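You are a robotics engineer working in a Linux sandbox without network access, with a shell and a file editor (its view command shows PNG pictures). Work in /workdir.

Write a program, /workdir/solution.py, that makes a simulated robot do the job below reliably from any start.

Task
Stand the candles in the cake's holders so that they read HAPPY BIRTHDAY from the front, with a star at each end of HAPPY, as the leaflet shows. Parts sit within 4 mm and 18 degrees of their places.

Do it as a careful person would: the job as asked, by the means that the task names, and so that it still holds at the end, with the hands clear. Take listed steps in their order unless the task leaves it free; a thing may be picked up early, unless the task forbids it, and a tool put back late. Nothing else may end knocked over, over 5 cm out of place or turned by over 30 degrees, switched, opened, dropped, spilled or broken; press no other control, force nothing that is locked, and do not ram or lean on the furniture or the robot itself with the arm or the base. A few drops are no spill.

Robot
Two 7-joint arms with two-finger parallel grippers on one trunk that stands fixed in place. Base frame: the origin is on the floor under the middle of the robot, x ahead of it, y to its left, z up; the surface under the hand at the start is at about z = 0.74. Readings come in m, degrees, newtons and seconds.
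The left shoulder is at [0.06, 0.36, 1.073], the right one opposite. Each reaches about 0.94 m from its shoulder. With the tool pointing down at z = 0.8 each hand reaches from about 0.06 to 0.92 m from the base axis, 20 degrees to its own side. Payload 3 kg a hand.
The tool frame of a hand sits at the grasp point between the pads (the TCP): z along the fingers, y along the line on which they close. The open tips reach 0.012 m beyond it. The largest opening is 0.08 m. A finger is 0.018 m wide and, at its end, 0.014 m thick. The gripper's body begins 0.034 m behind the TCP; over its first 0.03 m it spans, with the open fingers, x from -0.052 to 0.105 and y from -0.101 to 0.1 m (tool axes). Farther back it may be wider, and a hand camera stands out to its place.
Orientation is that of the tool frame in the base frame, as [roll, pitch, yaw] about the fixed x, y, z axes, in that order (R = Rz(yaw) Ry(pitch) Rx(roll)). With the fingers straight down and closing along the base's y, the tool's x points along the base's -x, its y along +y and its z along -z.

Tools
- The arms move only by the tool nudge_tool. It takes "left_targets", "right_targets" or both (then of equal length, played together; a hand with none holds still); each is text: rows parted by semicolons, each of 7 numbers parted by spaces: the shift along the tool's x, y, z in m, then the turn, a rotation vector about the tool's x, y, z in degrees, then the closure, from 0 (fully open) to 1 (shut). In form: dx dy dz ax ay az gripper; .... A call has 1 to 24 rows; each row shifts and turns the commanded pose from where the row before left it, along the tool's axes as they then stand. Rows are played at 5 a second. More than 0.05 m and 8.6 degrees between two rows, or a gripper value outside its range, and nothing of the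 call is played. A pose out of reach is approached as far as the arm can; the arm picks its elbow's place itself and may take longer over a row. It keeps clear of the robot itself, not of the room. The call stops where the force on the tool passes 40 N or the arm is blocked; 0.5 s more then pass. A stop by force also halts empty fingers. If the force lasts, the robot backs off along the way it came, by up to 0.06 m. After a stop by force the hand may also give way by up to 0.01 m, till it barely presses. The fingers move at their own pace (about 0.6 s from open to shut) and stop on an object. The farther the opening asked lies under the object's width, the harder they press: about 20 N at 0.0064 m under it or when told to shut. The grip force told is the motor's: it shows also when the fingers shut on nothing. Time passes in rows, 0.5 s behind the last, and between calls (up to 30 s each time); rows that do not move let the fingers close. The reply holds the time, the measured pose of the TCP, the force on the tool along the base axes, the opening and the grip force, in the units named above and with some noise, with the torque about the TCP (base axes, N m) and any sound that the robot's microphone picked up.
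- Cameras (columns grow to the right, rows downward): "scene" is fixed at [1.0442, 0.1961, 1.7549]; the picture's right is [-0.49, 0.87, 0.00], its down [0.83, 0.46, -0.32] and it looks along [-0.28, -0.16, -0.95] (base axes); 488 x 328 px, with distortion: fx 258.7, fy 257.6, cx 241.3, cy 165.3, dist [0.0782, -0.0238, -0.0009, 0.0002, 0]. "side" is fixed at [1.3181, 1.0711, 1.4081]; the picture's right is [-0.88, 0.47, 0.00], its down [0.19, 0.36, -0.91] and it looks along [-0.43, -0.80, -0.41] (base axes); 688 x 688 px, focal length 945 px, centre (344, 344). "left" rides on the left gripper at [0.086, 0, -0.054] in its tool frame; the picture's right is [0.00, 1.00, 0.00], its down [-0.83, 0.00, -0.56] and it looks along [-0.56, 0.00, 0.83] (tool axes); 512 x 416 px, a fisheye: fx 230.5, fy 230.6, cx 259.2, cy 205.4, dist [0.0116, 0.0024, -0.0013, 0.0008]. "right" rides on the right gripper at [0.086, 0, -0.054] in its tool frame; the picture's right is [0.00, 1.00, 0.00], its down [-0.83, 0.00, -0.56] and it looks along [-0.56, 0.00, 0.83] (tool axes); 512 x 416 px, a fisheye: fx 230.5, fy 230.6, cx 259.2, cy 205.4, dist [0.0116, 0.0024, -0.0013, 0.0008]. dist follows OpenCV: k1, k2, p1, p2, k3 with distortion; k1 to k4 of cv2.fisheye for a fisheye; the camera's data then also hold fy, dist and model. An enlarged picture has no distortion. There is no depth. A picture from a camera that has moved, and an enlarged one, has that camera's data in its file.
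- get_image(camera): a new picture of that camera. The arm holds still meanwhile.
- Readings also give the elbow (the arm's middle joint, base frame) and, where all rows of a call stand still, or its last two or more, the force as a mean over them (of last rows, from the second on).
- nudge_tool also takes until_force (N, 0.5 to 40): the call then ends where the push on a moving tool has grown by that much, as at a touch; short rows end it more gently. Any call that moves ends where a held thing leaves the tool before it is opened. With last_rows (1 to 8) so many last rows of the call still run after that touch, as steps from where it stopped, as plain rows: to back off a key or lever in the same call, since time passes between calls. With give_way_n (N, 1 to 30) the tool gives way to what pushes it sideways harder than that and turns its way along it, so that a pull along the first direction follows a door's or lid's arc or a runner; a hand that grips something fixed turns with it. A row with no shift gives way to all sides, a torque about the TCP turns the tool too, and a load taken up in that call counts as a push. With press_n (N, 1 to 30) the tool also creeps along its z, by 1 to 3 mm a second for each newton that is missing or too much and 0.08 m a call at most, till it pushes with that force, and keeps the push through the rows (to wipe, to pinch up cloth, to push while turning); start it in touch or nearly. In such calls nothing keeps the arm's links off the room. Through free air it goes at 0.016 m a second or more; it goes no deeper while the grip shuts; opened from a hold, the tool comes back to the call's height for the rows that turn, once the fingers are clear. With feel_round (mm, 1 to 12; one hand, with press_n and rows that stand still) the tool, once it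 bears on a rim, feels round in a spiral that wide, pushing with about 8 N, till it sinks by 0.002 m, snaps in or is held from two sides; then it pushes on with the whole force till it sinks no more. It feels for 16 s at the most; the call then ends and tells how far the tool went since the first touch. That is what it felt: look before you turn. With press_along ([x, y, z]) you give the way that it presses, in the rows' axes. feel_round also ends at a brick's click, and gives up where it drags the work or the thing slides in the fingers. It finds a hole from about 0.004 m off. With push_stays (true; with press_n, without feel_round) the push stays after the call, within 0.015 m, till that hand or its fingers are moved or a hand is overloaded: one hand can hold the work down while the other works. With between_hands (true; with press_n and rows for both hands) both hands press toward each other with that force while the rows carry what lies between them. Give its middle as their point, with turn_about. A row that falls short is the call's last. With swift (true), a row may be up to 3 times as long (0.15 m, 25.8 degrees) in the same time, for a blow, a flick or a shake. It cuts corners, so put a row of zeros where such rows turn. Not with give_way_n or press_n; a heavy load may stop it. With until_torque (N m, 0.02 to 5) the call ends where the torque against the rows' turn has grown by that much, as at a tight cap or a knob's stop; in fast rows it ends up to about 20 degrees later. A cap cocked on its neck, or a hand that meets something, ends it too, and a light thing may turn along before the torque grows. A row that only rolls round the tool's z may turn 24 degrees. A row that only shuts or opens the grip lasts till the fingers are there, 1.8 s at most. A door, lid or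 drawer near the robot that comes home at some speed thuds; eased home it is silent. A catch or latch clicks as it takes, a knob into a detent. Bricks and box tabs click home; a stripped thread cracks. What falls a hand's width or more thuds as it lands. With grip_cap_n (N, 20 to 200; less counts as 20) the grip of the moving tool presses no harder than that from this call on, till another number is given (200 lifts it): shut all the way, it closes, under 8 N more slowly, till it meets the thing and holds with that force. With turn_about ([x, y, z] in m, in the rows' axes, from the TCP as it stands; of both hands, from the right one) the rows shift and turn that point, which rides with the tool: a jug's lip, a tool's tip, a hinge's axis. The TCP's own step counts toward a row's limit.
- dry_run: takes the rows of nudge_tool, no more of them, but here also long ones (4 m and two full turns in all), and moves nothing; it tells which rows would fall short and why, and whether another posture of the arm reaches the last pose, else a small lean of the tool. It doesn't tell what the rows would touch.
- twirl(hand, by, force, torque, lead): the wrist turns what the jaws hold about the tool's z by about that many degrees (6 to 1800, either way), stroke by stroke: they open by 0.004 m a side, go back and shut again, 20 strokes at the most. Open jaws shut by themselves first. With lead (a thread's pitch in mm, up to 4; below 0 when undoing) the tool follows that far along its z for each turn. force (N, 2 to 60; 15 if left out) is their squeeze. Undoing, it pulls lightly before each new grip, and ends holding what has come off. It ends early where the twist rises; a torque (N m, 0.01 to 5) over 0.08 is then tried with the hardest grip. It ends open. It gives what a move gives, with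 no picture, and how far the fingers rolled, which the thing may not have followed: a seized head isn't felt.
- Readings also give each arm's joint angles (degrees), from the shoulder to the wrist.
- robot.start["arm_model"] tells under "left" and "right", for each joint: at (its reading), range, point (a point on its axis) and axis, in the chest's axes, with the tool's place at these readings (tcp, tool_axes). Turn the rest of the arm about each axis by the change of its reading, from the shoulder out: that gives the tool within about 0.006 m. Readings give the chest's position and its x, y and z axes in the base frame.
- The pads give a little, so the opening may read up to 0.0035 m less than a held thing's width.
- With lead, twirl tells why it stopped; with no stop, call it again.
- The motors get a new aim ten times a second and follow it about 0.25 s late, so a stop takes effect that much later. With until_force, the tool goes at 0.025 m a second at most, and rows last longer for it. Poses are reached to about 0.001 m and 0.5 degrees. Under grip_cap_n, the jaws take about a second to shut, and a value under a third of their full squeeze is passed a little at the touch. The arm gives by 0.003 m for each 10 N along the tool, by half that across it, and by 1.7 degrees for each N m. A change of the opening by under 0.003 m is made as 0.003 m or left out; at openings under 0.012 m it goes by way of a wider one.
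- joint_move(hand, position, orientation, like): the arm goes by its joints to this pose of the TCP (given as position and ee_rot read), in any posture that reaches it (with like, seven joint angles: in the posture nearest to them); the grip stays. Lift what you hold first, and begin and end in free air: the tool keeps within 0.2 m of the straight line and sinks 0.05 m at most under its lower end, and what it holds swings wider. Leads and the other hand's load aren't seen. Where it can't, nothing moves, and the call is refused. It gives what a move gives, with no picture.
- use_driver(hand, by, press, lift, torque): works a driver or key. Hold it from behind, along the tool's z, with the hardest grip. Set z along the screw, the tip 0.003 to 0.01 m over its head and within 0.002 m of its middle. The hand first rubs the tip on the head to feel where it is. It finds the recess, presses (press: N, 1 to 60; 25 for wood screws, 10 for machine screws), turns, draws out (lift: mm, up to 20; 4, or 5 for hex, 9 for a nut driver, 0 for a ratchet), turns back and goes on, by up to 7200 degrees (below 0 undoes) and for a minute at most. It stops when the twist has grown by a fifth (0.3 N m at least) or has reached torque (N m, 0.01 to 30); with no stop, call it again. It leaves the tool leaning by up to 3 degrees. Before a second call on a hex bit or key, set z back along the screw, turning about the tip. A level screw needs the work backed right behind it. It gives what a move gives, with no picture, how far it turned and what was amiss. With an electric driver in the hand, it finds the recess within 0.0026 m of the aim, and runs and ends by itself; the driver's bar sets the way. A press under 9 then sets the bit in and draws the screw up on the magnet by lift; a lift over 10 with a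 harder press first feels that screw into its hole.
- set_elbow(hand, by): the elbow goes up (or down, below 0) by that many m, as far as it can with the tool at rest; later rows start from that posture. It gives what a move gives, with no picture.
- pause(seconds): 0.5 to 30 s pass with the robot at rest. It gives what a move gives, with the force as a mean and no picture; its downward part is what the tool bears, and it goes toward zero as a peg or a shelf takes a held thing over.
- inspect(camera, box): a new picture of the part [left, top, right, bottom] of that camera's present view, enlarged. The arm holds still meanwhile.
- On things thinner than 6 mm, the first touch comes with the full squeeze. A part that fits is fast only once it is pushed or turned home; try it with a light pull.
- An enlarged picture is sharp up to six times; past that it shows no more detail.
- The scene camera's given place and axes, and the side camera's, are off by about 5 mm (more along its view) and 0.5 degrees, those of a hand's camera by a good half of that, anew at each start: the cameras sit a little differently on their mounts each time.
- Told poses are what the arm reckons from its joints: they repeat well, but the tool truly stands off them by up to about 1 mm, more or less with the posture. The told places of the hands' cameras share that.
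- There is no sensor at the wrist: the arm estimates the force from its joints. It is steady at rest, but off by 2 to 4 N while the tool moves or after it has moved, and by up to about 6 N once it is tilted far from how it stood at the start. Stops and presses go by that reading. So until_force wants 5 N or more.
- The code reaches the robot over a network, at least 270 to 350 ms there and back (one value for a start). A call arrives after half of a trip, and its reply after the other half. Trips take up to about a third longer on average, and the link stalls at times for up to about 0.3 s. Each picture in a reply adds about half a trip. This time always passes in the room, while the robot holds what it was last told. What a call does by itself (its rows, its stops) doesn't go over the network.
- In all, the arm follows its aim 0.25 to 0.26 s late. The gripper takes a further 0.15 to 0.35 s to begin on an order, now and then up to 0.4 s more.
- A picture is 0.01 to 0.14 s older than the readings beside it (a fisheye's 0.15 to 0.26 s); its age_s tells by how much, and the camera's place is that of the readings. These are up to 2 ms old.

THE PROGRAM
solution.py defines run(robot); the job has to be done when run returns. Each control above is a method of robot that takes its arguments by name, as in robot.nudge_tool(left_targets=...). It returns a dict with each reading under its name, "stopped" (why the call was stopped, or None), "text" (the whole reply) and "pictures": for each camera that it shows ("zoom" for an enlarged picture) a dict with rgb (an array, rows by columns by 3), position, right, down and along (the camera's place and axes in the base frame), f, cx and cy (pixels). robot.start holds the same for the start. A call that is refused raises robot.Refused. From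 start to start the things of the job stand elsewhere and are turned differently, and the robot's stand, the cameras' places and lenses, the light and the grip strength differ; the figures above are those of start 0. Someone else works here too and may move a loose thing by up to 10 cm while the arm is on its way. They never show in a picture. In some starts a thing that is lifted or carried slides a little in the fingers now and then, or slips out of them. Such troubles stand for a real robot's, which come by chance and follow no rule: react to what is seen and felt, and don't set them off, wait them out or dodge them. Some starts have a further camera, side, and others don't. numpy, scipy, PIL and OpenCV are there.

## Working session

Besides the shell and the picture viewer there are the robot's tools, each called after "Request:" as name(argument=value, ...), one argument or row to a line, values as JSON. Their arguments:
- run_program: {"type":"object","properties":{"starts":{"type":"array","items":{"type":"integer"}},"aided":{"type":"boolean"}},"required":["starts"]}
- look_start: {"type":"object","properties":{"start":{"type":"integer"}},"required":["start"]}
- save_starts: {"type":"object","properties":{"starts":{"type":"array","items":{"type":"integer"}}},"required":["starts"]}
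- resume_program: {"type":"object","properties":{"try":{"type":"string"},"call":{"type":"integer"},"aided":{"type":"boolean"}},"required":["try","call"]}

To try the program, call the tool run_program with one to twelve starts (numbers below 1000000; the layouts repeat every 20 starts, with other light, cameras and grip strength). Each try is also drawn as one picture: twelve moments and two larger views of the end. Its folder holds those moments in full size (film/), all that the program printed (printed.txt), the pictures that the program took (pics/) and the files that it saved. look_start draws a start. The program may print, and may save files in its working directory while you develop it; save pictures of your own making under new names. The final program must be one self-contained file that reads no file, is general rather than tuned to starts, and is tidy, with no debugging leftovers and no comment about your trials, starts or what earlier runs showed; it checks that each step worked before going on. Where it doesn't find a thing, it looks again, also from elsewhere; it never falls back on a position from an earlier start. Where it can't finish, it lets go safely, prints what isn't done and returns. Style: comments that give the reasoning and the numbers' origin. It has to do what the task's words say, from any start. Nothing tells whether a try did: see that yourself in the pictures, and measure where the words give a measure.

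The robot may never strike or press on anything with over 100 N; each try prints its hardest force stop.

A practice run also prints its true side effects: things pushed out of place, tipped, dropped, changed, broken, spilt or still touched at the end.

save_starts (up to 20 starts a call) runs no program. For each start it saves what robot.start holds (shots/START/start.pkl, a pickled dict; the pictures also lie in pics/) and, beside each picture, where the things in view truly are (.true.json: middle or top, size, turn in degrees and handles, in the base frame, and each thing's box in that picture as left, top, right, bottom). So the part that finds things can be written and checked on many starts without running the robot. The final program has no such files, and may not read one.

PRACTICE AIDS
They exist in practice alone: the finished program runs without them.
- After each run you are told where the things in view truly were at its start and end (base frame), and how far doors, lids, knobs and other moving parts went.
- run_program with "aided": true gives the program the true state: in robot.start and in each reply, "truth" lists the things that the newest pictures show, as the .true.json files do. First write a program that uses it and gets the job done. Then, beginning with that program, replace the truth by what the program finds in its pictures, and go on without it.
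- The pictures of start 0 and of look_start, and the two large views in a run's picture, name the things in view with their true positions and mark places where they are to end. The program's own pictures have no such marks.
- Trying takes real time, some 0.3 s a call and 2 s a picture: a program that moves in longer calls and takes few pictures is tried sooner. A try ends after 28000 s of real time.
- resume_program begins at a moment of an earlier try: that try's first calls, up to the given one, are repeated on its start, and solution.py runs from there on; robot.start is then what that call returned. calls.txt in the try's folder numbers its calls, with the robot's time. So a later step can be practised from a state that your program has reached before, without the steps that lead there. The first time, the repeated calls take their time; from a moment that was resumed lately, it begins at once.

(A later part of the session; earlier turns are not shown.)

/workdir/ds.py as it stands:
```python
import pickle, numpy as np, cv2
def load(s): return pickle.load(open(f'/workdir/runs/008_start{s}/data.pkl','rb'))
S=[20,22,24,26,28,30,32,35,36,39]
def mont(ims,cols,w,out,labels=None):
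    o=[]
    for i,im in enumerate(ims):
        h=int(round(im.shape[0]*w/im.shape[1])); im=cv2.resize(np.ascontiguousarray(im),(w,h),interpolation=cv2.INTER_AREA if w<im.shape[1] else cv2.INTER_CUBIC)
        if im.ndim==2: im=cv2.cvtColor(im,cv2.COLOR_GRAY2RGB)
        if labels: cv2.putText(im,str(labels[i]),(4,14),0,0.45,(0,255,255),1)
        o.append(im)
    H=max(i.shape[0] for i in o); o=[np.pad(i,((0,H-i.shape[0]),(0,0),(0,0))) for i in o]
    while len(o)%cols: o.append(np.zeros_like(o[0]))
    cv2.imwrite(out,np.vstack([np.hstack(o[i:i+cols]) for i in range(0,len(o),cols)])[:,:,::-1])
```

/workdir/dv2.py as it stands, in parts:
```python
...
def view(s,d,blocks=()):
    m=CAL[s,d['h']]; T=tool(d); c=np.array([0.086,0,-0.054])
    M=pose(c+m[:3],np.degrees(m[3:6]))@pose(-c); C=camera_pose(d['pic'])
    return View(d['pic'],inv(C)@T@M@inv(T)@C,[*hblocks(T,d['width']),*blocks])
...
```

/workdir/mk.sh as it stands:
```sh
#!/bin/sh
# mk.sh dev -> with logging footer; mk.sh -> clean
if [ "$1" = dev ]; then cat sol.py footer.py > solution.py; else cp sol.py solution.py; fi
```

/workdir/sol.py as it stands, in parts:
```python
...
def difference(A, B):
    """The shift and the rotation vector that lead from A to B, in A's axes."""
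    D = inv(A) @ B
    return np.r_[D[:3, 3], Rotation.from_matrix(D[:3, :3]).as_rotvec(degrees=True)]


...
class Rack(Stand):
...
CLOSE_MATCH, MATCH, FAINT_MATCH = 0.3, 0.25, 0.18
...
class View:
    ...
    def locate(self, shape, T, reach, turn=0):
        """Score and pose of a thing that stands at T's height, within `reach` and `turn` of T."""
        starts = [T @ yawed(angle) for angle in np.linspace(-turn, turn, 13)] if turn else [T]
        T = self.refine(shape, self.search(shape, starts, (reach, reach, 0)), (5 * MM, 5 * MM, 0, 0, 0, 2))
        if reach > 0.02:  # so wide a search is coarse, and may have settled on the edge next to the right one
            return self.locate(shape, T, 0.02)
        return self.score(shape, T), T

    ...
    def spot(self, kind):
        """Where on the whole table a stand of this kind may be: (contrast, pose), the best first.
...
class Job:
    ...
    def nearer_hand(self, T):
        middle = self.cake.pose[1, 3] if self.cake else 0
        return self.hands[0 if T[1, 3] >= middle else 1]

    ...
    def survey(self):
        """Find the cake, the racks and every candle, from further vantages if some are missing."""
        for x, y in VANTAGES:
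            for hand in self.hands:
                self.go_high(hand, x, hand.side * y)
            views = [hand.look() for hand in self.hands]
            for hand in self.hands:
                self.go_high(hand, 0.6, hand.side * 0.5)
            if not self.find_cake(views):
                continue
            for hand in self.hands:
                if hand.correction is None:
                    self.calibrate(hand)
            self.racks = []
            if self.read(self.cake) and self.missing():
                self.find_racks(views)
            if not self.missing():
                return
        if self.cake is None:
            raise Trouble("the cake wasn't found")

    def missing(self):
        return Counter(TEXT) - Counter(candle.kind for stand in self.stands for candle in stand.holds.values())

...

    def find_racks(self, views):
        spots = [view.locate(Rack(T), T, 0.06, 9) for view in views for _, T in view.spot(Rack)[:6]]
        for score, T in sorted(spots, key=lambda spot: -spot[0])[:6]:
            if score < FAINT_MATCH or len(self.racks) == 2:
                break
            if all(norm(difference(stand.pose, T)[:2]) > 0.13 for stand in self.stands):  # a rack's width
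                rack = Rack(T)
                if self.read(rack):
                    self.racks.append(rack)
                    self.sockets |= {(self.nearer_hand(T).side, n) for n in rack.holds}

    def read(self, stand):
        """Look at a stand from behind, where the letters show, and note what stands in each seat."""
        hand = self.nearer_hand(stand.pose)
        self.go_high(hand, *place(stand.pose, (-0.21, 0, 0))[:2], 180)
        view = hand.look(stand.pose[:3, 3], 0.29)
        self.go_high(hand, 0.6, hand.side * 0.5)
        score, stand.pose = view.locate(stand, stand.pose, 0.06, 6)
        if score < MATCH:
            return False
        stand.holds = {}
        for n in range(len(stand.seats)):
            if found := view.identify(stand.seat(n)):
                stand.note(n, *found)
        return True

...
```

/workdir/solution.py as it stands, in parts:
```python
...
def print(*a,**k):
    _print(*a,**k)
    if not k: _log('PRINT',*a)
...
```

Request:
run_program(
  starts=[310,330,350,300,302,319],
)

```text
start 310: the program ran to its end; ended at 879 s after 398 calls; force stops 0; side effects: none; picture: runs/019_start310/film.png
truly, at the start (base frame, m): birthday cake middle [0.765, -0.06, 0.779], turned 91.0 degrees; star candle middle [0.679, 0.24, 0.778], turned 90.0 degrees; letter h candle middle [0.733, -0.34, 0.778], turned 90.0 degrees; letter a candle middle [0.787, 0.172, 0.778], turned 90.0 degrees; letter p candle middle [0.787, -0.272, 0.778], turned 90.0 degrees; letter p candle middle [0.679, 0.172, 0.778], turned 90.0 degrees; letter y candle middle [0.679, -0.34, 0.778], turned 90.0 degrees; star candle middle [0.841, -0.272, 0.778], turned 90.0 degrees; letter b candle middle [0.841, 0.172,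 0.778], turned 90.0 degrees; letter i candle middle [0.787, -0.34, 0.778], turned 90.0 degrees; letter r candle middle [0.733, 0.172, 0.778], turned 90.0 degrees; letter t candle middle [0.679, -0.272, 0.778], turned 90.0 degrees; letter h candle middle [0.787, 0.24, 0.778], turned 90.0 degrees; letter d candle middle [0.841, -0.34, 0.778], turned 90.0 degrees; letter a candle middle [0.733, -0.272, 0.778], turned 90.0 degrees; letter y candle middle [0.733, 0.24, 0.778], turned 90.0 degrees
truly, at the end (base frame, m): birthday cake middle [0.765, -0.06, 0.779], turned 91.0 degrees; star candle middle [0.733, 0.032, 0.83], turned 90.0 degrees; letter h candle middle [0.736, -0.122, 0.83], turned 90.0 degrees; letter a candle middle [0.791, 0.018, 0.83], turned 91.0 degrees; letter p candle middle [0.735, -0.061, 0.83], turned 91.0 degrees; letter p candle middle [0.734, -0.03, 0.83], turned 91.0 degrees; letter y candle middle [0.734, 0.001, 0.83], turned 90.0 degrees; star candle middle [0.736, -0.153, 0.83], turned 90.0 degrees; letter b candle middle [0.794, -0.168, 0.83], turned 91.0 degrees; letter i candle middle [0.794, -0.137, 0.83], turned 91.0 degrees; letter r candle middle [0.793, -0.106, 0.83], turned 90.0 degrees; letter t candle middle [0.793, -0.076, 0.83], turned 91.0 degrees; letter h candle middle [0.792, -0.045, 0.83], turned 91.0 degrees; letter d candle middle [0.792, -0.014, 0.83], turned 91.0 degrees; letter a candle middle [0.735, -0.092, 0.83], turned 91.0 degrees; letter y candle middle [0.791, 0.049, 0.83], turned 91.0 degrees
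The cake reads HAPPY BIRTHDAY.

start 330: the program ran to its end; ended at 760 s after 377 calls; force stops 0; side effects: none; picture: runs/019_start330/film.png
truly, at the start (base frame, m): birthday cake middle [0.765, -0.06, 0.779], turned 91.0 degrees; star candle middle [0.679, 0.24, 0.778], turned 90.0 degrees; letter h candle middle [0.733, -0.34, 0.778], turned 90.0 degrees; letter a candle middle [0.787, 0.172, 0.778], turned 90.0 degrees; letter p candle middle [0.787, -0.272, 0.778], turned 90.0 degrees; letter p candle middle [0.679, 0.172, 0.778], turned 90.0 degrees; letter y candle middle [0.679, -0.34, 0.778], turned 90.0 degrees; star candle middle [0.841, -0.272, 0.778], turned 90.0 degrees; letter b candle middle [0.841, 0.172, 0.778], turned 90.0 degrees; letter i candle middle [0.787, -0.34, 0.778], turned 90.0 degrees; letter r candle middle [0.733, 0.172, 0.778], turned 90.0 degrees; letter t candle middle [0.679, -0.272, 0.778], turned 90.0 degrees; letter h candle middle [0.787, 0.24, 0.778], turned 90.0 degrees; letter d candle middle [0.841, -0.34, 0.778], turned 90.0 degrees; letter a candle middle [0.733, -0.272, 0.778], turned 90.0 degrees; letter y candle middle [0.733, 0.24, 0.778], turned 90.0 degrees
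truly, at the end (base frame, m): birthday cake middle [0.765, -0.06, 0.779], turned 91.0 degrees; star candle middle [0.734, 0.032, 0.83], turned 92.0 degrees; letter h candle middle [0.736, -0.123, 0.83], turned 91.0 degrees; letter a candle middle [0.792, 0.018, 0.83], turned 91.0 degrees; letter p candle middle [0.736, -0.061, 0.83], turned 91.0 degrees; letter p candle middle [0.735, -0.03, 0.83], turned 90.0 degrees; letter y candle middle [0.734, 0.001, 0.83], turned 92.0 degrees; star candle middle [0.737, -0.154, 0.83], turned 91.0 degrees; letter b candle middle [0.795, -0.168, 0.83], turned 91.0 degrees; letter i candle middle [0.795, -0.137, 0.83], turned 91.0 degrees; letter r candle middle [0.794, -0.107, 0.83], turned 91.0 degrees; letter t candle middle [0.794, -0.076, 0.83], turned 91.0 degrees; letter h candle middle [0.793, -0.045, 0.83], turned 90.0 degrees; letter d candle middle [0.792, -0.013, 0.83], turned 91.0 degrees; letter a candle middle [0.736, -0.092, 0.83], turned 91.0 degrees; letter y candle middle [0.791, 0.049, 0.83], turned 91.0 degrees
The cake reads HAPPY BIRTHDAY.

start 350: the program ran to its end; ended at 831 s after 395 calls; force stops 0; side effects: none; picture: runs/019_start350/film.png
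truly, at the start (base frame, m): birthday cake middle [0.765, -0.06, 0.779], turned 91.0 degrees; star candle middle [0.679, 0.24, 0.778], turned 90.0 degrees; letter h candle middle [0.733, -0.34, 0.778], turned 90.0 degrees; letter a candle middle [0.787, 0.172, 0.778], turned 90.0 degrees; letter p candle middle [0.787, -0.272, 0.778], turned 90.0 degrees; letter p candle middle [0.679, 0.172, 0.778], turned 90.0 degrees; letter y candle middle [0.679, -0.34, 0.778], turned 90.0 degrees; star candle middle [0.841, -0.272, 0.778], turned 90.0 degrees; letter b candle middle [0.841, 0.172, 0.778], turned 90.0 degrees; letter i candle middle [0.787, -0.34, 0.778], turned 90.0 degrees; letter r candle middle [0.733, 0.172, 0.778], turned 90.0 degrees; letter t candle middle [0.679, -0.272, 0.778], turned 90.0 degrees; letter h candle middle [0.787, 0.24, 0.778], turned 90.0 degrees; letter d candle middle [0.841, -0.34, 0.778], turned 90.0 degrees; letter a candle middle [0.733, -0.272, 0.778], turned 90.0 degrees; letter y candle middle [0.733, 0.24, 0.778], turned 90.0 degrees
truly, at the end (base frame, m): birthday cake middle [0.765, -0.06, 0.779], turned 91.0 degrees; star candle middle [0.733, 0.032, 0.83], turned 91.0 degrees; letter h candle middle [0.736, -0.123, 0.83], turned 91.0 degrees; letter a candle middle [0.791, 0.018, 0.83], turned 91.0 degrees; letter p candle middle [0.735, -0.061, 0.83], turned 91.0 degrees; letter p candle middle [0.734, -0.03, 0.83], turned 91.0 degrees; letter y candle middle [0.734, 0.001, 0.83], turned 91.0 degrees; star candle middle [0.736, -0.154, 0.83], turned 91.0 degrees; letter b candle middle [0.794, -0.168, 0.83], turned 91.0 degrees; letter i candle middle [0.794, -0.137, 0.83], turned 91.0 degrees; letter r candle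 middle [0.793, -0.107, 0.83], turned 91.0 degrees; letter t candle middle [0.793, -0.075, 0.83], turned 91.0 degrees; letter h candle middle [0.792, -0.044, 0.83], turned 91.0 degrees; letter d candle middle [0.792, -0.014, 0.83], turned 91.0 degrees; letter a candle middle [0.735, -0.092, 0.83], turned 91.0 degrees; letter y candle middle [0.791, 0.049, 0.83], turned 91.0 degrees
The cake reads HAPPY BIRTHDAY.

start 300: the program ran to its end; ended at 691 s after 356 calls; force stops 0; side effects: none; picture: runs/019_start300/film.png
truly, at the start (base frame, m): birthday cake middle [0.738, 0.096, 0.779], turned 90.0 degrees; star candle middle [0.679, 0.39, 0.778], turned 90.0 degrees; letter h candle middle [0.733, -0.19, 0.778], turned 90.0 degrees; letter a candle middle [0.787, 0.322, 0.778], turned 90.0 degrees; letter p candle middle [0.787, -0.122, 0.778], turned 90.0 degrees; letter p candle middle [0.679, 0.322, 0.778], turned 90.0 degrees; letter y candle middle [0.679, -0.19, 0.778], turned 90.0 degrees; star candle middle [0.841, -0.122, 0.778], turned 90.0 degrees; letter b candle middle [0.841, 0.322, 0.778], turned 90.0 degrees; letter i candle middle [0.787, -0.19, 0.778], turned 90.0 degrees; letter r candle middle [0.733, 0.322, 0.778], turned 90.0 degrees; letter t candle middle [0.679, -0.122, 0.778], turned 90.0 degrees; letter h candle middle [0.787, 0.39, 0.778], turned 90.0 degrees; letter d candle middle [0.841, -0.19, 0.778], turned 90.0 degrees; letter a candle middle [0.733, -0.122, 0.778], turned 90.0 degrees; letter y candle middle [0.733, 0.39, 0.778], turned 90.0 degrees
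truly, at the end (base frame, m): birthday cake middle [0.738, 0.096, 0.779], turned 90.0 degrees; star candle middle [0.708, 0.189, 0.83], turned 90.0 degrees; letter h candle middle [0.708, 0.034, 0.83], turned 89.0 degrees; letter a candle middle [0.766, 0.174, 0.83], turned 90.0 degrees; letter p candle middle [0.708, 0.096, 0.83], turned 89.0 degrees; letter p candle middle [0.708, 0.128, 0.83], turned 90.0 degrees; letter y candle middle [0.708, 0.159, 0.83], turned 90.0 degrees; star candle middle [0.708, 0.003, 0.83], turned 89.0 degrees; letter b candle middle [0.765, -0.012, 0.83], turned 90.0 degrees; letter i candle middle [0.765, 0.018, 0.83], turned 89.0 degrees; letter r candle middle [0.766, 0.049, 0.83], turned 90.0 degrees; letter t candle middle [0.766, 0.081, 0.83], turned 90.0 degrees; letter h candle middle [0.766, 0.112, 0.83], turned 89.0 degrees; letter d candle middle [0.766, 0.142, 0.83], turned 89.0 degrees; letter a candle middle [0.708, 0.065, 0.83], turned 90.0 degrees; letter y candle middle [0.767, 0.205, 0.83], turned 90.0 degrees
The cake reads HAPPY BIRTHDAY.

start 302: the program ran to its end; ended at 709 s after 355 calls; force stops 0; side effects: none; picture: runs/019_start302/film.png
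truly, at the start (base frame, m): birthday cake middle [0.731, 0.102, 0.779], turned 86.0 degrees; star candle middle [0.623, 0.389, 0.778], turned 92.0 degrees; letter h candle middle [0.683, -0.19, 0.778], turned 90.0 degrees; letter a candle middle [0.733, 0.324, 0.778], turned 92.0 degrees; letter p candle middle [0.737, -0.122, 0.778], turned 90.0 degrees; letter p candle middle [0.625, 0.321, 0.778], turned 92.0 degrees; letter y candle middle [0.629, -0.19, 0.778], turned 90.0 degrees; star candle middle [0.791, -0.122, 0.778], turned 90.0 degrees; letter b candle middle [0.787, 0.325, 0.778], turned 92.0 degrees; letter i candle middle [0.737, -0.19, 0.778], turned 90.0 degrees; letter r candle middle [0.679, 0.322, 0.778], turned 92.0 degrees; letter t candle middle [0.629, -0.122, 0.778], turned 90.0 degrees; letter h candle middle [0.731, 0.392, 0.778], turned 92.0 degrees; letter d candle middle [0.791, -0.19, 0.778], turned 90.0 degrees; letter a candle middle [0.683, -0.122, 0.778], turned 90.0 degrees; letter y candle middle [0.677, 0.39, 0.778], turned 92.0 degrees
truly, at the end (base frame, m): birthday cake middle [0.731, 0.102, 0.779], turned 86.0 degrees; star candle middle [0.708, 0.197, 0.83], turned 86.0 degrees; letter h candle middle [0.697, 0.043, 0.83], turned 86.0 degrees; letter a candle middle [0.765, 0.177, 0.83], turned 86.0 degrees; letter p candle middle [0.702, 0.104, 0.83], turned 85.0 degrees; letter p candle middle [0.704, 0.135, 0.83], turned 86.0 degrees; letter y candle middle [0.706, 0.166, 0.83], turned 86.0 degrees; star candle middle [0.695, 0.012, 0.83], turned 86.0 degrees; letter b candle middle [0.752, -0.008, 0.83], turned 86.0 degrees; letter i candle middle [0.754, 0.023, 0.83], turned 86.0 degrees; letter r candle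 middle [0.756, 0.054, 0.83], turned 86.0 degrees; letter t candle middle [0.758, 0.085, 0.83], turned 86.0 degrees; letter h candle middle [0.76, 0.116, 0.83], turned 86.0 degrees; letter d candle middle [0.763, 0.147, 0.83], turned 86.0 degrees; letter a candle middle [0.699, 0.073, 0.83], turned 85.0 degrees; letter y candle middle [0.767, 0.209, 0.83], turned 86.0 degrees
The cake reads HAPPY BIRTHDAY.

start 319: the program ran to its end; ended at 660 s after 335 calls; force stops 0; side effects: none; picture: runs/019_start319/film.png
truly, at the start (base frame, m): birthday cake middle [0.724, 0.049, 0.779], turned 89.0 degrees; star candle middle [0.629, 0.34, 0.778], turned 90.0 degrees; letter h candle middle [0.683, -0.234, 0.778], turned 89.0 degrees; letter a candle middle [0.737, 0.272, 0.778], turned 90.0 degrees; letter p candle middle [0.738, -0.166, 0.778], turned 89.0 degrees; letter p candle middle [0.629, 0.272, 0.778], turned 90.0 degrees; letter y candle middle [0.629, -0.233, 0.778], turned 89.0 degrees; star candle middle [0.792, -0.167, 0.778], turned 89.0 degrees; letter b candle middle [0.791, 0.272, 0.778], turned 90.0 degrees; letter i candle middle [0.737, -0.234, 0.778], turned 89.0 degrees; letter r candle middle [0.683, 0.272, 0.778], turned 90.0 degrees; letter t candle middle [0.63, -0.165, 0.778], turned 89.0 degrees; letter h candle middle [0.737, 0.34, 0.778], turned 90.0 degrees; letter d candle middle [0.791, -0.235, 0.778], turned 89.0 degrees; letter a candle middle [0.684, -0.166, 0.778], turned 89.0 degrees; letter y candle middle [0.683, 0.34, 0.778], turned 90.0 degrees
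truly, at the end (base frame, m): birthday cake middle [0.724, 0.049, 0.779], turned 89.0 degrees; star candle middle [0.696, 0.142, 0.83], turned 89.0 degrees; letter h candle middle [0.693, -0.013, 0.83], turned 89.0 degrees; letter a candle middle [0.753, 0.126, 0.83], turned 89.0 degrees; letter p candle middle [0.694, 0.049, 0.83], turned 89.0 degrees; letter p candle middle [0.695, 0.08, 0.83], turned 89.0 degrees; letter y candle middle [0.695, 0.111, 0.83], turned 89.0 degrees; star candle middle [0.693, -0.043, 0.83], turned 90.0 degrees; letter b candle middle [0.75, -0.06, 0.83], turned 89.0 degrees; letter i candle middle [0.751, -0.029, 0.83], turned 88.0 degrees; letter r candle middle [0.752, 0.002, 0.83], turned 89.0 degrees; letter t candle middle [0.752, 0.033, 0.83], turned 89.0 degrees; letter h candle middle [0.753, 0.064, 0.83], turned 90.0 degrees; letter d candle middle [0.753, 0.095, 0.83], turned 90.0 degrees; letter a candle middle [0.694, 0.018, 0.83], turned 89.0 degrees; letter y candle middle [0.754, 0.157, 0.83], turned 89.0 degrees
The cake reads HAPPY BIRTHDAY.
```

```bash
cd /workdir; python3 summ.py 019; grep -h -E "read|cake|calib" runs/019_start310/log.txt runs/019_start330/log.txt runs/019_start350/log.txt | cut -c1-150
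```

```text
019_start300 legs 16 find 0.44 stand 0.31 firm 0.47 askew+0.05 far 0.41  690.6 c356 end 130 pics, real 544 s cpu 103
      270.0 c117 LEG ('Y', 'right', 'R0', 'C5', 13, (3.8))
      303.8 c136 LEG ('*', 'right', 'R7', 'C0', 13, (5.3))
      308.1 c138   find * 0.58 [-2.4 3.5 0.0 0.0 0.0 -0.4]  pic 50
      404.6 c194   find I 0.48 [-3.3 4.2 0.0 0.0 0.0 -0.9]  pic 71
      524.3 c266 LEG ('D', 'right', 'R3', 'R4', 4, (6.1))
      545.4 c276   stand 0.41 [-3.4 0.8 0.0 0.0 0.0 0.1]
019_start302 legs 16 find 0.43 stand 0.36 firm 0.46 askew+0.04 far 0.4  709.3 c355 end 130 pics, real 549 s cpu 107
      537.6 c265 LEG ('D', 'right', 'R3', 'R4', 0, (5.5))
      656.2 c332   grip askew 0.55 slid 0.55 firm 0.55 [-0.0 -0.9 -3.1 -0.1 0.1 0.5]  w 0.0077
019_start310 legs 17 find 0.42 stand 0.24 firm 0.49 askew+0.08 far 0.06  878.6 c398 end 145 pics, real 665 s cpu 147
      140.4 c40 read Rack False [451.5 696.8 766.0 0.0 0.0 -73.1] 0.09 {} pic 14
      149.9 c43 read Rack False [452.7 -590.9 766.0 0.0 0.0 69.4] 0.06 {} pic 15
      318.0 c103   find P 0.63 [-3.3 2.2 0.0 0.0 0.0 -0.4]  pic 37
      426.9 c160   find * 0.56 [-4.0 2.4 0.0 0.0 0.0 0.1]  pic 58
      488.4 c195 LEG ('B', 'left', 'L3', 'L0', 4, (9.3))
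      518.9 c213 LEG ('B', 'right', 'L0', 'C7', 7, (3.8))
      563.0 c235   find I 0.51 [-3.6 2.0 0.0 0.0 0.0 0.2]  pic 86
      589.5 c251 LEG ('R', 'left', 'L1', 'L0', 0, (8.0))
      624.8 c270 LEG ('R', 'right', 'L0', 'C9', 7, (4.0))
      669.1 c292   find T 0.55 [-3.9 2.0 0.0 0.0 0.0 0.1]  pic 107
      696.0 c308 LEG ('H', 'left', 'L6', 'C11', 13, (7.4))
      732.9 c327 LEG ('D', 'right', 'R3', 'C12', 4, (2.4))
      742.4 c330   find D 0.56 [-4.0 2.2 0.0 0.0 0.0 0.5]  pic 121
      769.6 c346 LEG ('A', 'left', 'L2', 'C13', 4, (2.2))
019_start319 legs 15 find 0.47 stand 0.28 firm 0.48 askew+0.04 far 0.37  659.6 c335 end 123 pics, real 530 s cpu 102
      249.0 c102    STOPPED stopped in row 9 (left hand): force [2.6, -0.5, -2.3] [0.8, 0.7, -0.2]
      365.8 c172 LEG ('B', 'left', 'L3', 'C7', 4, (2.2))
      522.3 c264 LEG ('D', 'right', 'R3', 'C12', 13, (4.4))
      578.3 c293   stand 0.41 [0.6 -4.0 0.0 0.0 0.0 -0.1]
019_start330 legs 17 find 0.45 stand 0.24 firm 0.51 askew+0.04 far 0.04  759.6 c377 end 138 pics, real 590 s cpu 109
      136.7 c40 read Rack False [562.8 561.2 766.0 0.0 0.0 17.2] 0.04 {} pic 14
      384.4 c174 LEG ('B', 'left', 'L3', 'L0', 4, (8.6))
      414.5 c192 LEG ('B', 'right', 'L0', 'C7', 7, (3.2))
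      426.4 c196   find B 0.55 [-0.4 3.4 0.0 0.0 0.0 -0.2]  pic 72
      482.0 c230 LEG ('R', 'left', 'L1', 'L0', 0, (7.5))
      516.1 c249 LEG ('R', 'right', 'L0', 'C9', 7, (3.4))
      528.1 c253   find R 0.47 [-0.3 3.5 0.0 0.0 0.0 0.2]  pic 93
      583.4 c287 LEG ('H', 'left', 'L6', 'C11', 13, (7.6))
      618.8 c306 LEG ('D', 'right', 'R3', 'C12', 4, (2.4))
      653.9 c325 LEG ('A', 'left', 'L2', 'C13', 4, (2.2))
      676.1 c335   stand 0.43 [-0.5 -3.7 0.0 0.0 0.0 -0.1]
019_start350 legs 17 find 0.44 stand 0.24 firm 0.48 askew+0.07 far 0.1  831.2 c395 end 144 pics, real 656 s cpu 143
      133.8 c40 read Rack False [453.7 707.0 766.0 0.0 0.0 -75.6] 0.10 {} pic 14
      399.0 c157   find * 0.56 [-4.0 1.4 0.0 0.0 0.0 0.3]  pic 57
      457.7 c192 LEG ('B', 'left', 'L3', 'L0', 7, (9.2))
      461.9 c194   find B 0.53 [0.4 -3.9 0.0 0.0 0.0 -0.0]  pic 71
      487.0 c210 LEG ('B', 'right', 'L0', 'C7', 7, (3.4))
      528.6 c232   find I 0.46 [-3.9 1.8 0.0 0.0 0.0 0.4]  pic 85
      554.2 c248 LEG ('R', 'left', 'L1', 'L0', 0, (7.6))
      588.5 c267 LEG ('R', 'right', 'L0', 'C9', 7, (4.2))
      630.5 c289   find T 0.58 [-4.3 1.0 0.0 0.0 0.0 0.2]  pic 106
      655.9 c305 LEG ('H', 'left', 'L6', 'C11', 13, (7.1))
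      691.8 c324 LEG ('D', 'right', 'R3', 'C12', 4, (2.4))
      701.1 c327   find D 0.55 [-5.0 1.9 0.0 0.0 0.0 0.1]  pic 120
      726.8 c343 LEG ('A', 'left', 'L2', 'C13', 4, (2.2))
  36.5 c13 cake True 0.42 [766.9 -58.7 818.0 0.0 0.0 0.9]
  62.3 c22 calib left [-2.9 2.2 -5.0 0.8 0.1 -0.6] cake [-1.6 -1.2 0.0 0.0 0.0 0.1]
  87.4 c31 calib right [1.1 -0.3 -4.7 -0.2 -0.1 0.1] cake [-0.8 -1.0 0.0 0.0 0.0 -0.3]
  96.8 c34 read Cake True [764.3 -58.9 818.0 0.0 0.0 1.0] 0.40 {} pic 12
 126.2 c37 read Rack True [760.6 207.4 766.0 0.0 0.0 0.2] 0.61 {0: 'P 0.3 0', 1: 'R 0.4 -1', 2: 'A 0.8 -0', 3: 'B 1.0 -0', 4: '* 0.5 -0', 5: 'Y 0.6 0'
 140.4 c40 read Rack False [451.5 696.8 766.0 0.0 0.0 -73.1] 0.09 {} pic 14
 149.9 c43 read Rack False [452.7 -590.9 766.0 0.0 0.0 69.4] 0.06 {} pic 15
 159.1 c46 read Rack True [474.4 -188.7 766.0 0.0 0.0 -2.5] 0.30 {} pic 16
 191.7 c55 cake True 0.47 [765.0 -61.2 818.0 0.0 0.0 0.6]
 201.4 c58 read Cake True [764.3 -59.1 818.0 0.0 0.0 1.0] 0.41 {} pic 20
 229.4 c61 read Rack True [760.8 207.4 766.0 0.0 0.0 0.2] 0.61 {0: 'P 0.4 0', 1: 'R 0.5 -1', 2: 'A 0.9 -0', 3: 'B 1.0 -1', 4: '* 0.6 -0', 5: 'Y 0.7 0'
 243.2 c64 read Rack True [760.7 -306.7 766.0 0.0 0.0 -0.1] 0.56 {0: 'Y 0.7 1', 1: 'H 0.5 1', 2: 'I 0.7 0', 3: 'D 1.0 0', 4: 'T 0.6 0', 5: 'A 0.9 1', 
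 869.0 c395 cake True 0.48 [765.4 -59.7 818.0 0.0 0.0 0.9]
 878.6 c398 read Cake True [764.2 -59.1 818.0 0.0 0.0 0.9] 0.41 {0: '* 1.4 0', 1: 'H 1.4 -0', 2: 'A 0.7 0', 3: 'P 1.1 0', 4: 'P 1.0 0', 5: 'Y 0.6 -0',
 878.6 c398 PRINT The cake reads HAPPY BIRTHDAY.
  34.7 c13 cake True 0.40 [766.6 -62.5 818.0 0.0 0.0 0.8]
  59.8 c22 calib left [-2.0 2.1 -6.5 0.6 -0.3 0.4] cake [-2.4 0.9 0.0 0.0 0.0 -0.2]
  84.2 c31 calib right [2.7 3.1 0.5 0.1 -0.3 0.1] cake [0.6 2.2 0.0 0.0 0.0 0.2]
  93.5 c34 read Cake True [763.1 -61.8 818.0 0.0 0.0 0.6] 0.43 {} pic 12
 123.0 c37 read Rack True [759.9 205.4 766.0 0.0 0.0 -0.2] 0.63 {0: 'P 0.2 0', 1: 'R 0.4 -1', 2: 'A 1.0 -1', 3: 'B 1.4 -0', 4: '* 0.5 -0', 5: 'Y 0.7 -
 136.7 c40 read Rack False [562.8 561.2 766.0 0.0 0.0 17.2] 0.04 {} pic 14
 146.3 c43 read Rack True [760.0 -304.3 766.0 0.0 0.0 -0.2] 0.53 {0: 'Y 0.8 1', 1: 'H 0.7 0', 2: 'I 0.8 0', 3: 'D 1.1 -0', 4: 'T 0.7 1', 5: 'A 0.8 1',
 750.2 c374 cake True 0.43 [765.5 -60.2 818.0 0.0 0.0 0.9]
 759.6 c377 read Cake True [763.4 -61.7 818.0 0.0 0.0 0.7] 0.43 {0: '* 1.1 0', 1: 'H 1.0 -0', 2: 'A 0.8 -0', 3: 'P 1.3 0', 4: 'P 1.3 0', 5: 'Y 1.1 1',
 759.6 c377 PRINT The cake reads HAPPY BIRTHDAY.
  33.0 c13 cake True 0.46 [768.3 -61.8 818.0 0.0 0.0 0.8]
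  57.7 c22 calib left [1.7 0.7 -7.6 0.2 0.3 -0.6] cake [-2.9 1.7 0.0 0.0 0.0 0.3]
  82.1 c31 calib right [2.7 -0.1 -0.5 -0.1 0.1 0.1] cake [-1.4 -0.8 0.0 0.0 0.0 -0.2]
  91.4 c34 read Cake True [764.3 -58.8 818.0 0.0 0.0 1.1] 0.40 {} pic 12
 120.2 c37 read Rack True [760.1 208.0 766.0 0.0 0.0 0.3] 0.58 {0: 'P 0.5 0', 1: 'R 0.5 -0', 2: 'A 0.9 -0', 3: 'B 1.3 -0', 4: '* 0.5 -0', 5: 'Y 0.7 0'
 133.8 c40 read Rack False [453.7 707.0 766.0 0.0 0.0 -75.6] 0.10 {} pic 14
 143.6 c43 read Rack True [462.0 -188.1 766.0 0.0 0.0 -2.1] 0.32 {} pic 15
 174.2 c52 cake True 0.46 [764.5 -61.7 818.0 0.0 0.0 0.8]
 183.6 c55 read Cake True [764.2 -58.3 818.0 0.0 0.0 1.1] 0.39 {} pic 19
 211.8 c58 read Rack True [760.1 207.9 766.0 0.0 0.0 0.3] 0.58 {0: 'P 0.4 0', 1: 'R 0.6 -0', 2: 'A 1.1 -0', 3: 'B 1.3 -0', 4: '* 0.5 -0', 5: 'Y 0.8 0'
 225.5 c61 read Rack True [759.4 -306.0 766.0 0.0 0.0 0.0] 0.56 {0: 'Y 0.6 0', 1: 'H 0.5 0', 2: 'I 0.6 0', 3: 'D 0.9 -0', 4: 'T 0.7 0', 5: 'A 0.9 1', 
 821.8 c392 cake True 0.46 [764.8 -61.3 818.0 0.0 0.0 0.9]
 831.2 c395 read Cake True [763.8 -58.6 818.0 0.0 0.0 1.1] 0.40 {0: '* 1.2 0', 1: 'H 1.0 -0', 2: 'A 1.0 -0', 3: 'P 1.2 -0', 4: 'P 1.0 -0', 5: 'Y 0.4 0
 831.2 c395 PRINT The cake reads HAPPY BIRTHDAY.
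```

View /workdir/runs/019_start310/film.png

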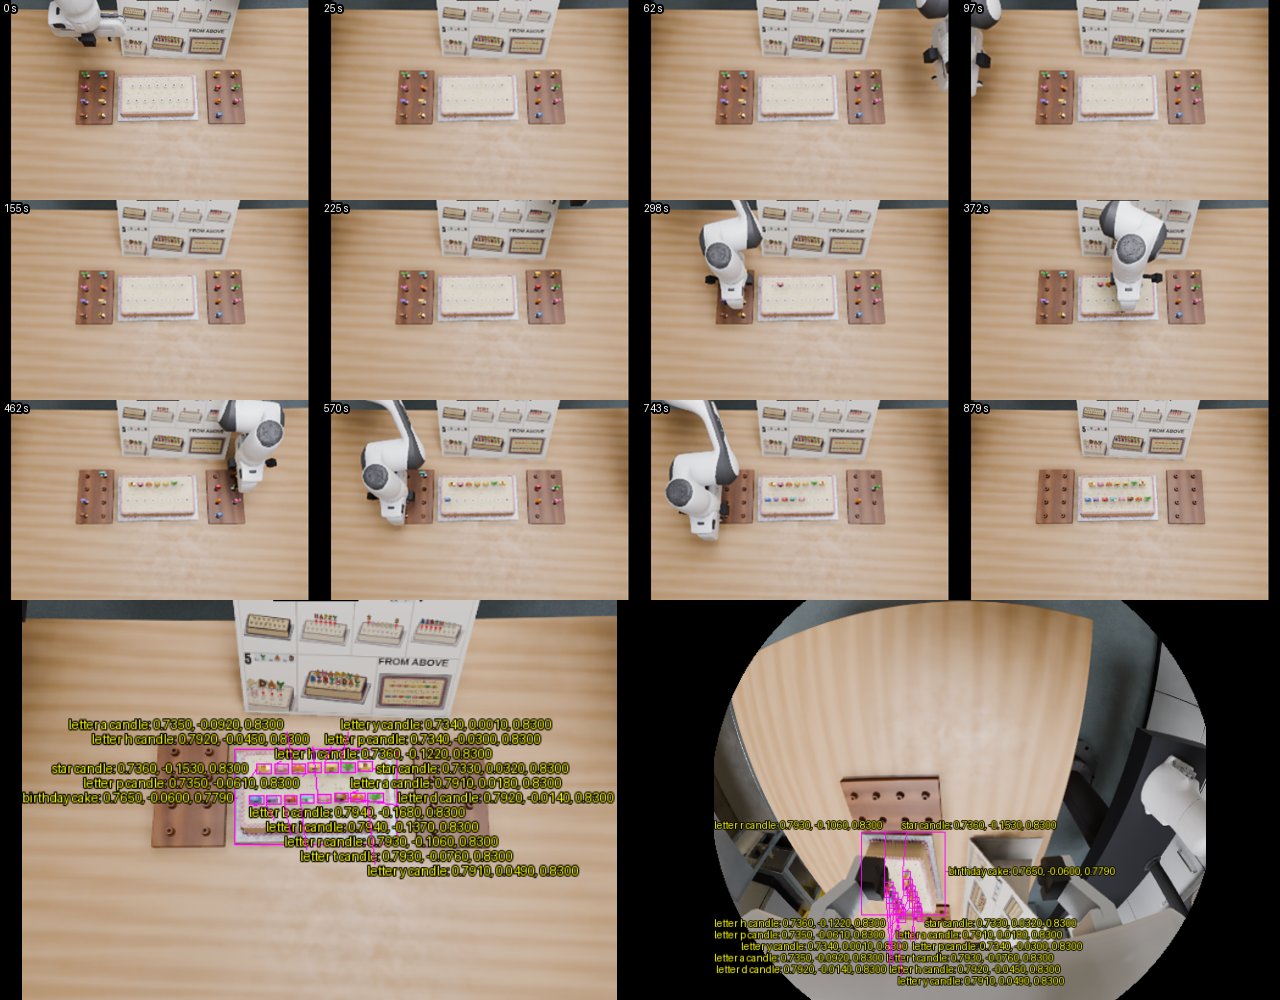

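```bash
cd /workdir; python3 - <<'E'
s=open('sol.py').read()
old=s[s.index("    def find_racks(self, views):"):s.index("    def read(self, stand):")]
new='''    def find_racks(self, views):
        spots = [view.locate(Rack(T), T, 0.02, 9) for view in views for _, T in view.spot(Rack)[:6]]
        for score, T in sorted(spots, key=lambda spot: -spot[0])[:6]:
            if score < FAINT_MATCH or len(self.racks) == 2 or not self.missing():
                break
            if all(norm(difference(stand.pose, T)[:2]) > 0.13 for stand in self.stands):  # a rack's width
                rack = Rack(T)
                if self.read(rack) and rack.holds:  # without candles, any straight edges may pass for a rack
                    self.racks.append(rack)
                    self.sockets |= {(self.nearer_hand(T).side, n) for n in rack.holds}

'''
s=s.replace(old,new)
old2='''            if self.read(self.cake) and self.missing():
                self.find_racks(views)
'''
assert old2 in s
open('sol.py','w').write(s)
E
cat u20.py; cat dv2.py | head -60
```

```text
from dv2 import *
import sys, util
from dv import true_racks
from multiprocessing import Pool
def one(run):
    C,RK=true_racks(util.truth(int(run.split('start')[1])%20)); V=views(run); out=[]; wide=[]
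    for i,d in enumerate(V):
        if i<2:
            v=mk(d); wide+=[v.locate(Rack(T),T,0.06,9) for _,T in v.spot(Rack)[:6]]
        if d['size'] not in (0.29,0.34,0.42): continue
        R=min([C,*RK],key=lambda R:norm(R[:2,3]-d['at'][:2])); off=(d['at']-R[:3,3])[:2]
        key='top' if d['size']>0.3 else 'cake' if R is C else 'rack'
        if key=='rack' and d['call']>45 or norm(off)>0.2: continue
        st=(Cake if R is C else Rack)(None); T0=pose((*d['at'][:2],R[2,3]),(0,0,heading(R)+3)); st.pose=T0
        if R is C and d['stands'] and d['stands'][0][0]=='Cake': st.holds=stands(d)[0].holds
        sc,T=mk(d).locate(st,T0,*((0.09,9) if key=='top' else (0.06,6)))
        out.append((key,run[4:],d['call'],np.round(off*1000),round(sc,2),difference(R,T)))
    best=[max([(round(s,2),int(1000*norm(difference(R,T)[:2]))) for s,T in wide if norm(difference(R,T)[:2])<0.06],default=(0,0)) for R in RK]
    false=max([round(s,2) for s,T in wide if min(norm(difference(R,T)[:2]) for R in [C,*RK])>0.13],default=0)
    out.append(('wide',run[4:],best,false))
    return out
if __name__=='__main__':
    with Pool(2) as p: O=sum(p.map(one,sys.argv[1:]),[])
    for key in('top','cake','rack'):
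        L=[o for o in O if o[0]==key]; print(key,len(L),'scores',np.sort([o[4] for o in L])[:8])
        for o in sorted(L,key=lambda o:-norm(o[5][:2]))[:3]: print('   err',*o[1:5],fmt(o[5]))
    W=[o for o in O if o[0]=='wide']
    for o in sorted(W,key=lambda o:min(o[2])[0]-o[3])[:5]: print(str(o).replace('np.float64',''))
    print('worst offset',max(b[1] for o in W for b in o[2]))
# dev helpers on sol.py
from sol import *
from ds import load as load8, S, mont
import pickle, time
CAL=pickle.load(open('/workdir/my/calib.pkl','rb'))
def tool(d):
    T=np.eye(4); T[:3,3],T[:3,:3]=d['pose']; return T
def hblocks(T,width):
    boxes, gap = [PALM], width / 2 + MM
    for side in (-1, 1):
        boxes += [((-0.0095, side * gap, -0.006), (0.0095, side * (gap + 0.014), 0.0125)),((-0.011, side * (gap + 0.004), -0.037), (0.011, side * (gap + 0.034), -0.006))]
    return [(T,*b) for b in boxes]
def view(s,d,blocks=()):
    m=CAL[s,d['h']]; T=tool(d); c=np.array([0.086,0,-0.054])
    M=pose(c+m[:3],np.degrees(m[3:6]))@pose(-c); C=camera_pose(d['pic'])
    return View(d['pic'],inv(C)@T@M@inv(T)@C,[*hblocks(T,d['width']),*blocks])
def kind(t): return '*' if 'star' in t['name'] else t['name'].split()[1].upper()
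def tpose(t):
    if 'cake' in t['name']: return pose([*t['centre'][:2],0.818],[0,0,t['yaw']-90])
    return pose(np.array(t['centre'])-[0,0,0.012],[0,0,t['yaw']-90])
def draw(v,items,scale=2):
    im=cv2.resize(v.picture['rgb'],None,fx=scale,fy=scale,interpolation=cv2.INTER_CUBIC)
    for sh,T in items:
        P,n,w=v.edges(sh,T)
        for u in v.project(place(T,P)): cv2.circle(im,tuple(np.int32(np.round(((u+0.5)*scale-0.5)*16))),12,(0,255,0),-1,cv2.LINE_AA,4)
    return im
def fmt(d): return '[%s]'%' '.join('%.1f'%x for x in np.r_[d[:3]*1000,d[3:]])
def hsv(v,sh,T):
    P=place(T,sh.wax); P=P[v.shows(P)]
    if not len(P): return np.full(3,np.nan)
    c=np.median(sample(v.picture['rgb'],v.project(P)),axis=0); return cv2.cvtColor(np.float32([[c]]),cv2.COLOR_RGB2HSV)[0,0]
def views(run): return pickle.load(open(f'/workdir/runs/{run}/views.pkl','rb'))
def mk(d,blocks=None): return View(d['pic'],inv(camera_pose(d['pic']))@d['camera'],d['blocks'] if blocks is None else blocks)
def stands(d):
    o=[]
    for name,T,holds in d['stands']:
        st={'Cake':Cake,'Rack':Rack}[name](T); st.holds={n:Candle(*c) for n,c in holds.items()}; o.append(st)
    return o
```

```bash
cd /workdir; sed -i -E 's/\bstarts\b/guesses/g' sol.py; grep -n "guesses" sol.py; awk 'length>120{print FILENAME": "FNR": "length}' sol.py; (python3 -m pyflakes sol.py; python3 -m pycodestyle --max-line-length=120 sol.py) 2>&1 | head; grep -n -i -E "truth|trial|start [0-9]|open\(|pickle|debug|layout|run [0-9]" sol.py; cp sol.py my/sol_v5.py; ./mk.sh; cmp sol.py solution.py && python3 -c "import solution; print('imports')"
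```

```text
354:    def search(self, shape, guesses, reach):
355:        """The best of the poses `guesses`, each shifted on a grid by up to `reach` along its own axes."""
356:        best_score, best = -1, guesses[0]
357:        for T in guesses:
405:        guesses = [T @ yawed(angle) for angle in np.linspace(-turn, turn, 13)] if turn else [T]
406:        T = self.refine(shape, self.search(shape, guesses, (reach, reach, 0)), (5 * MM, 5 * MM, 0, 0, 0, 2))
612:            guesses = [before @ pose((0, 0, -4 * MM)) @ swung((angle, 0, 0), GRIP_HEIGHT) for angle in angles]
613:            return view.refine(shape, view.search(shape, guesses, (0, 7 * MM, 9 * MM)), spread)
python3.13: No module named pyflakes
python3.13: No module named pycodestyle
imports
```

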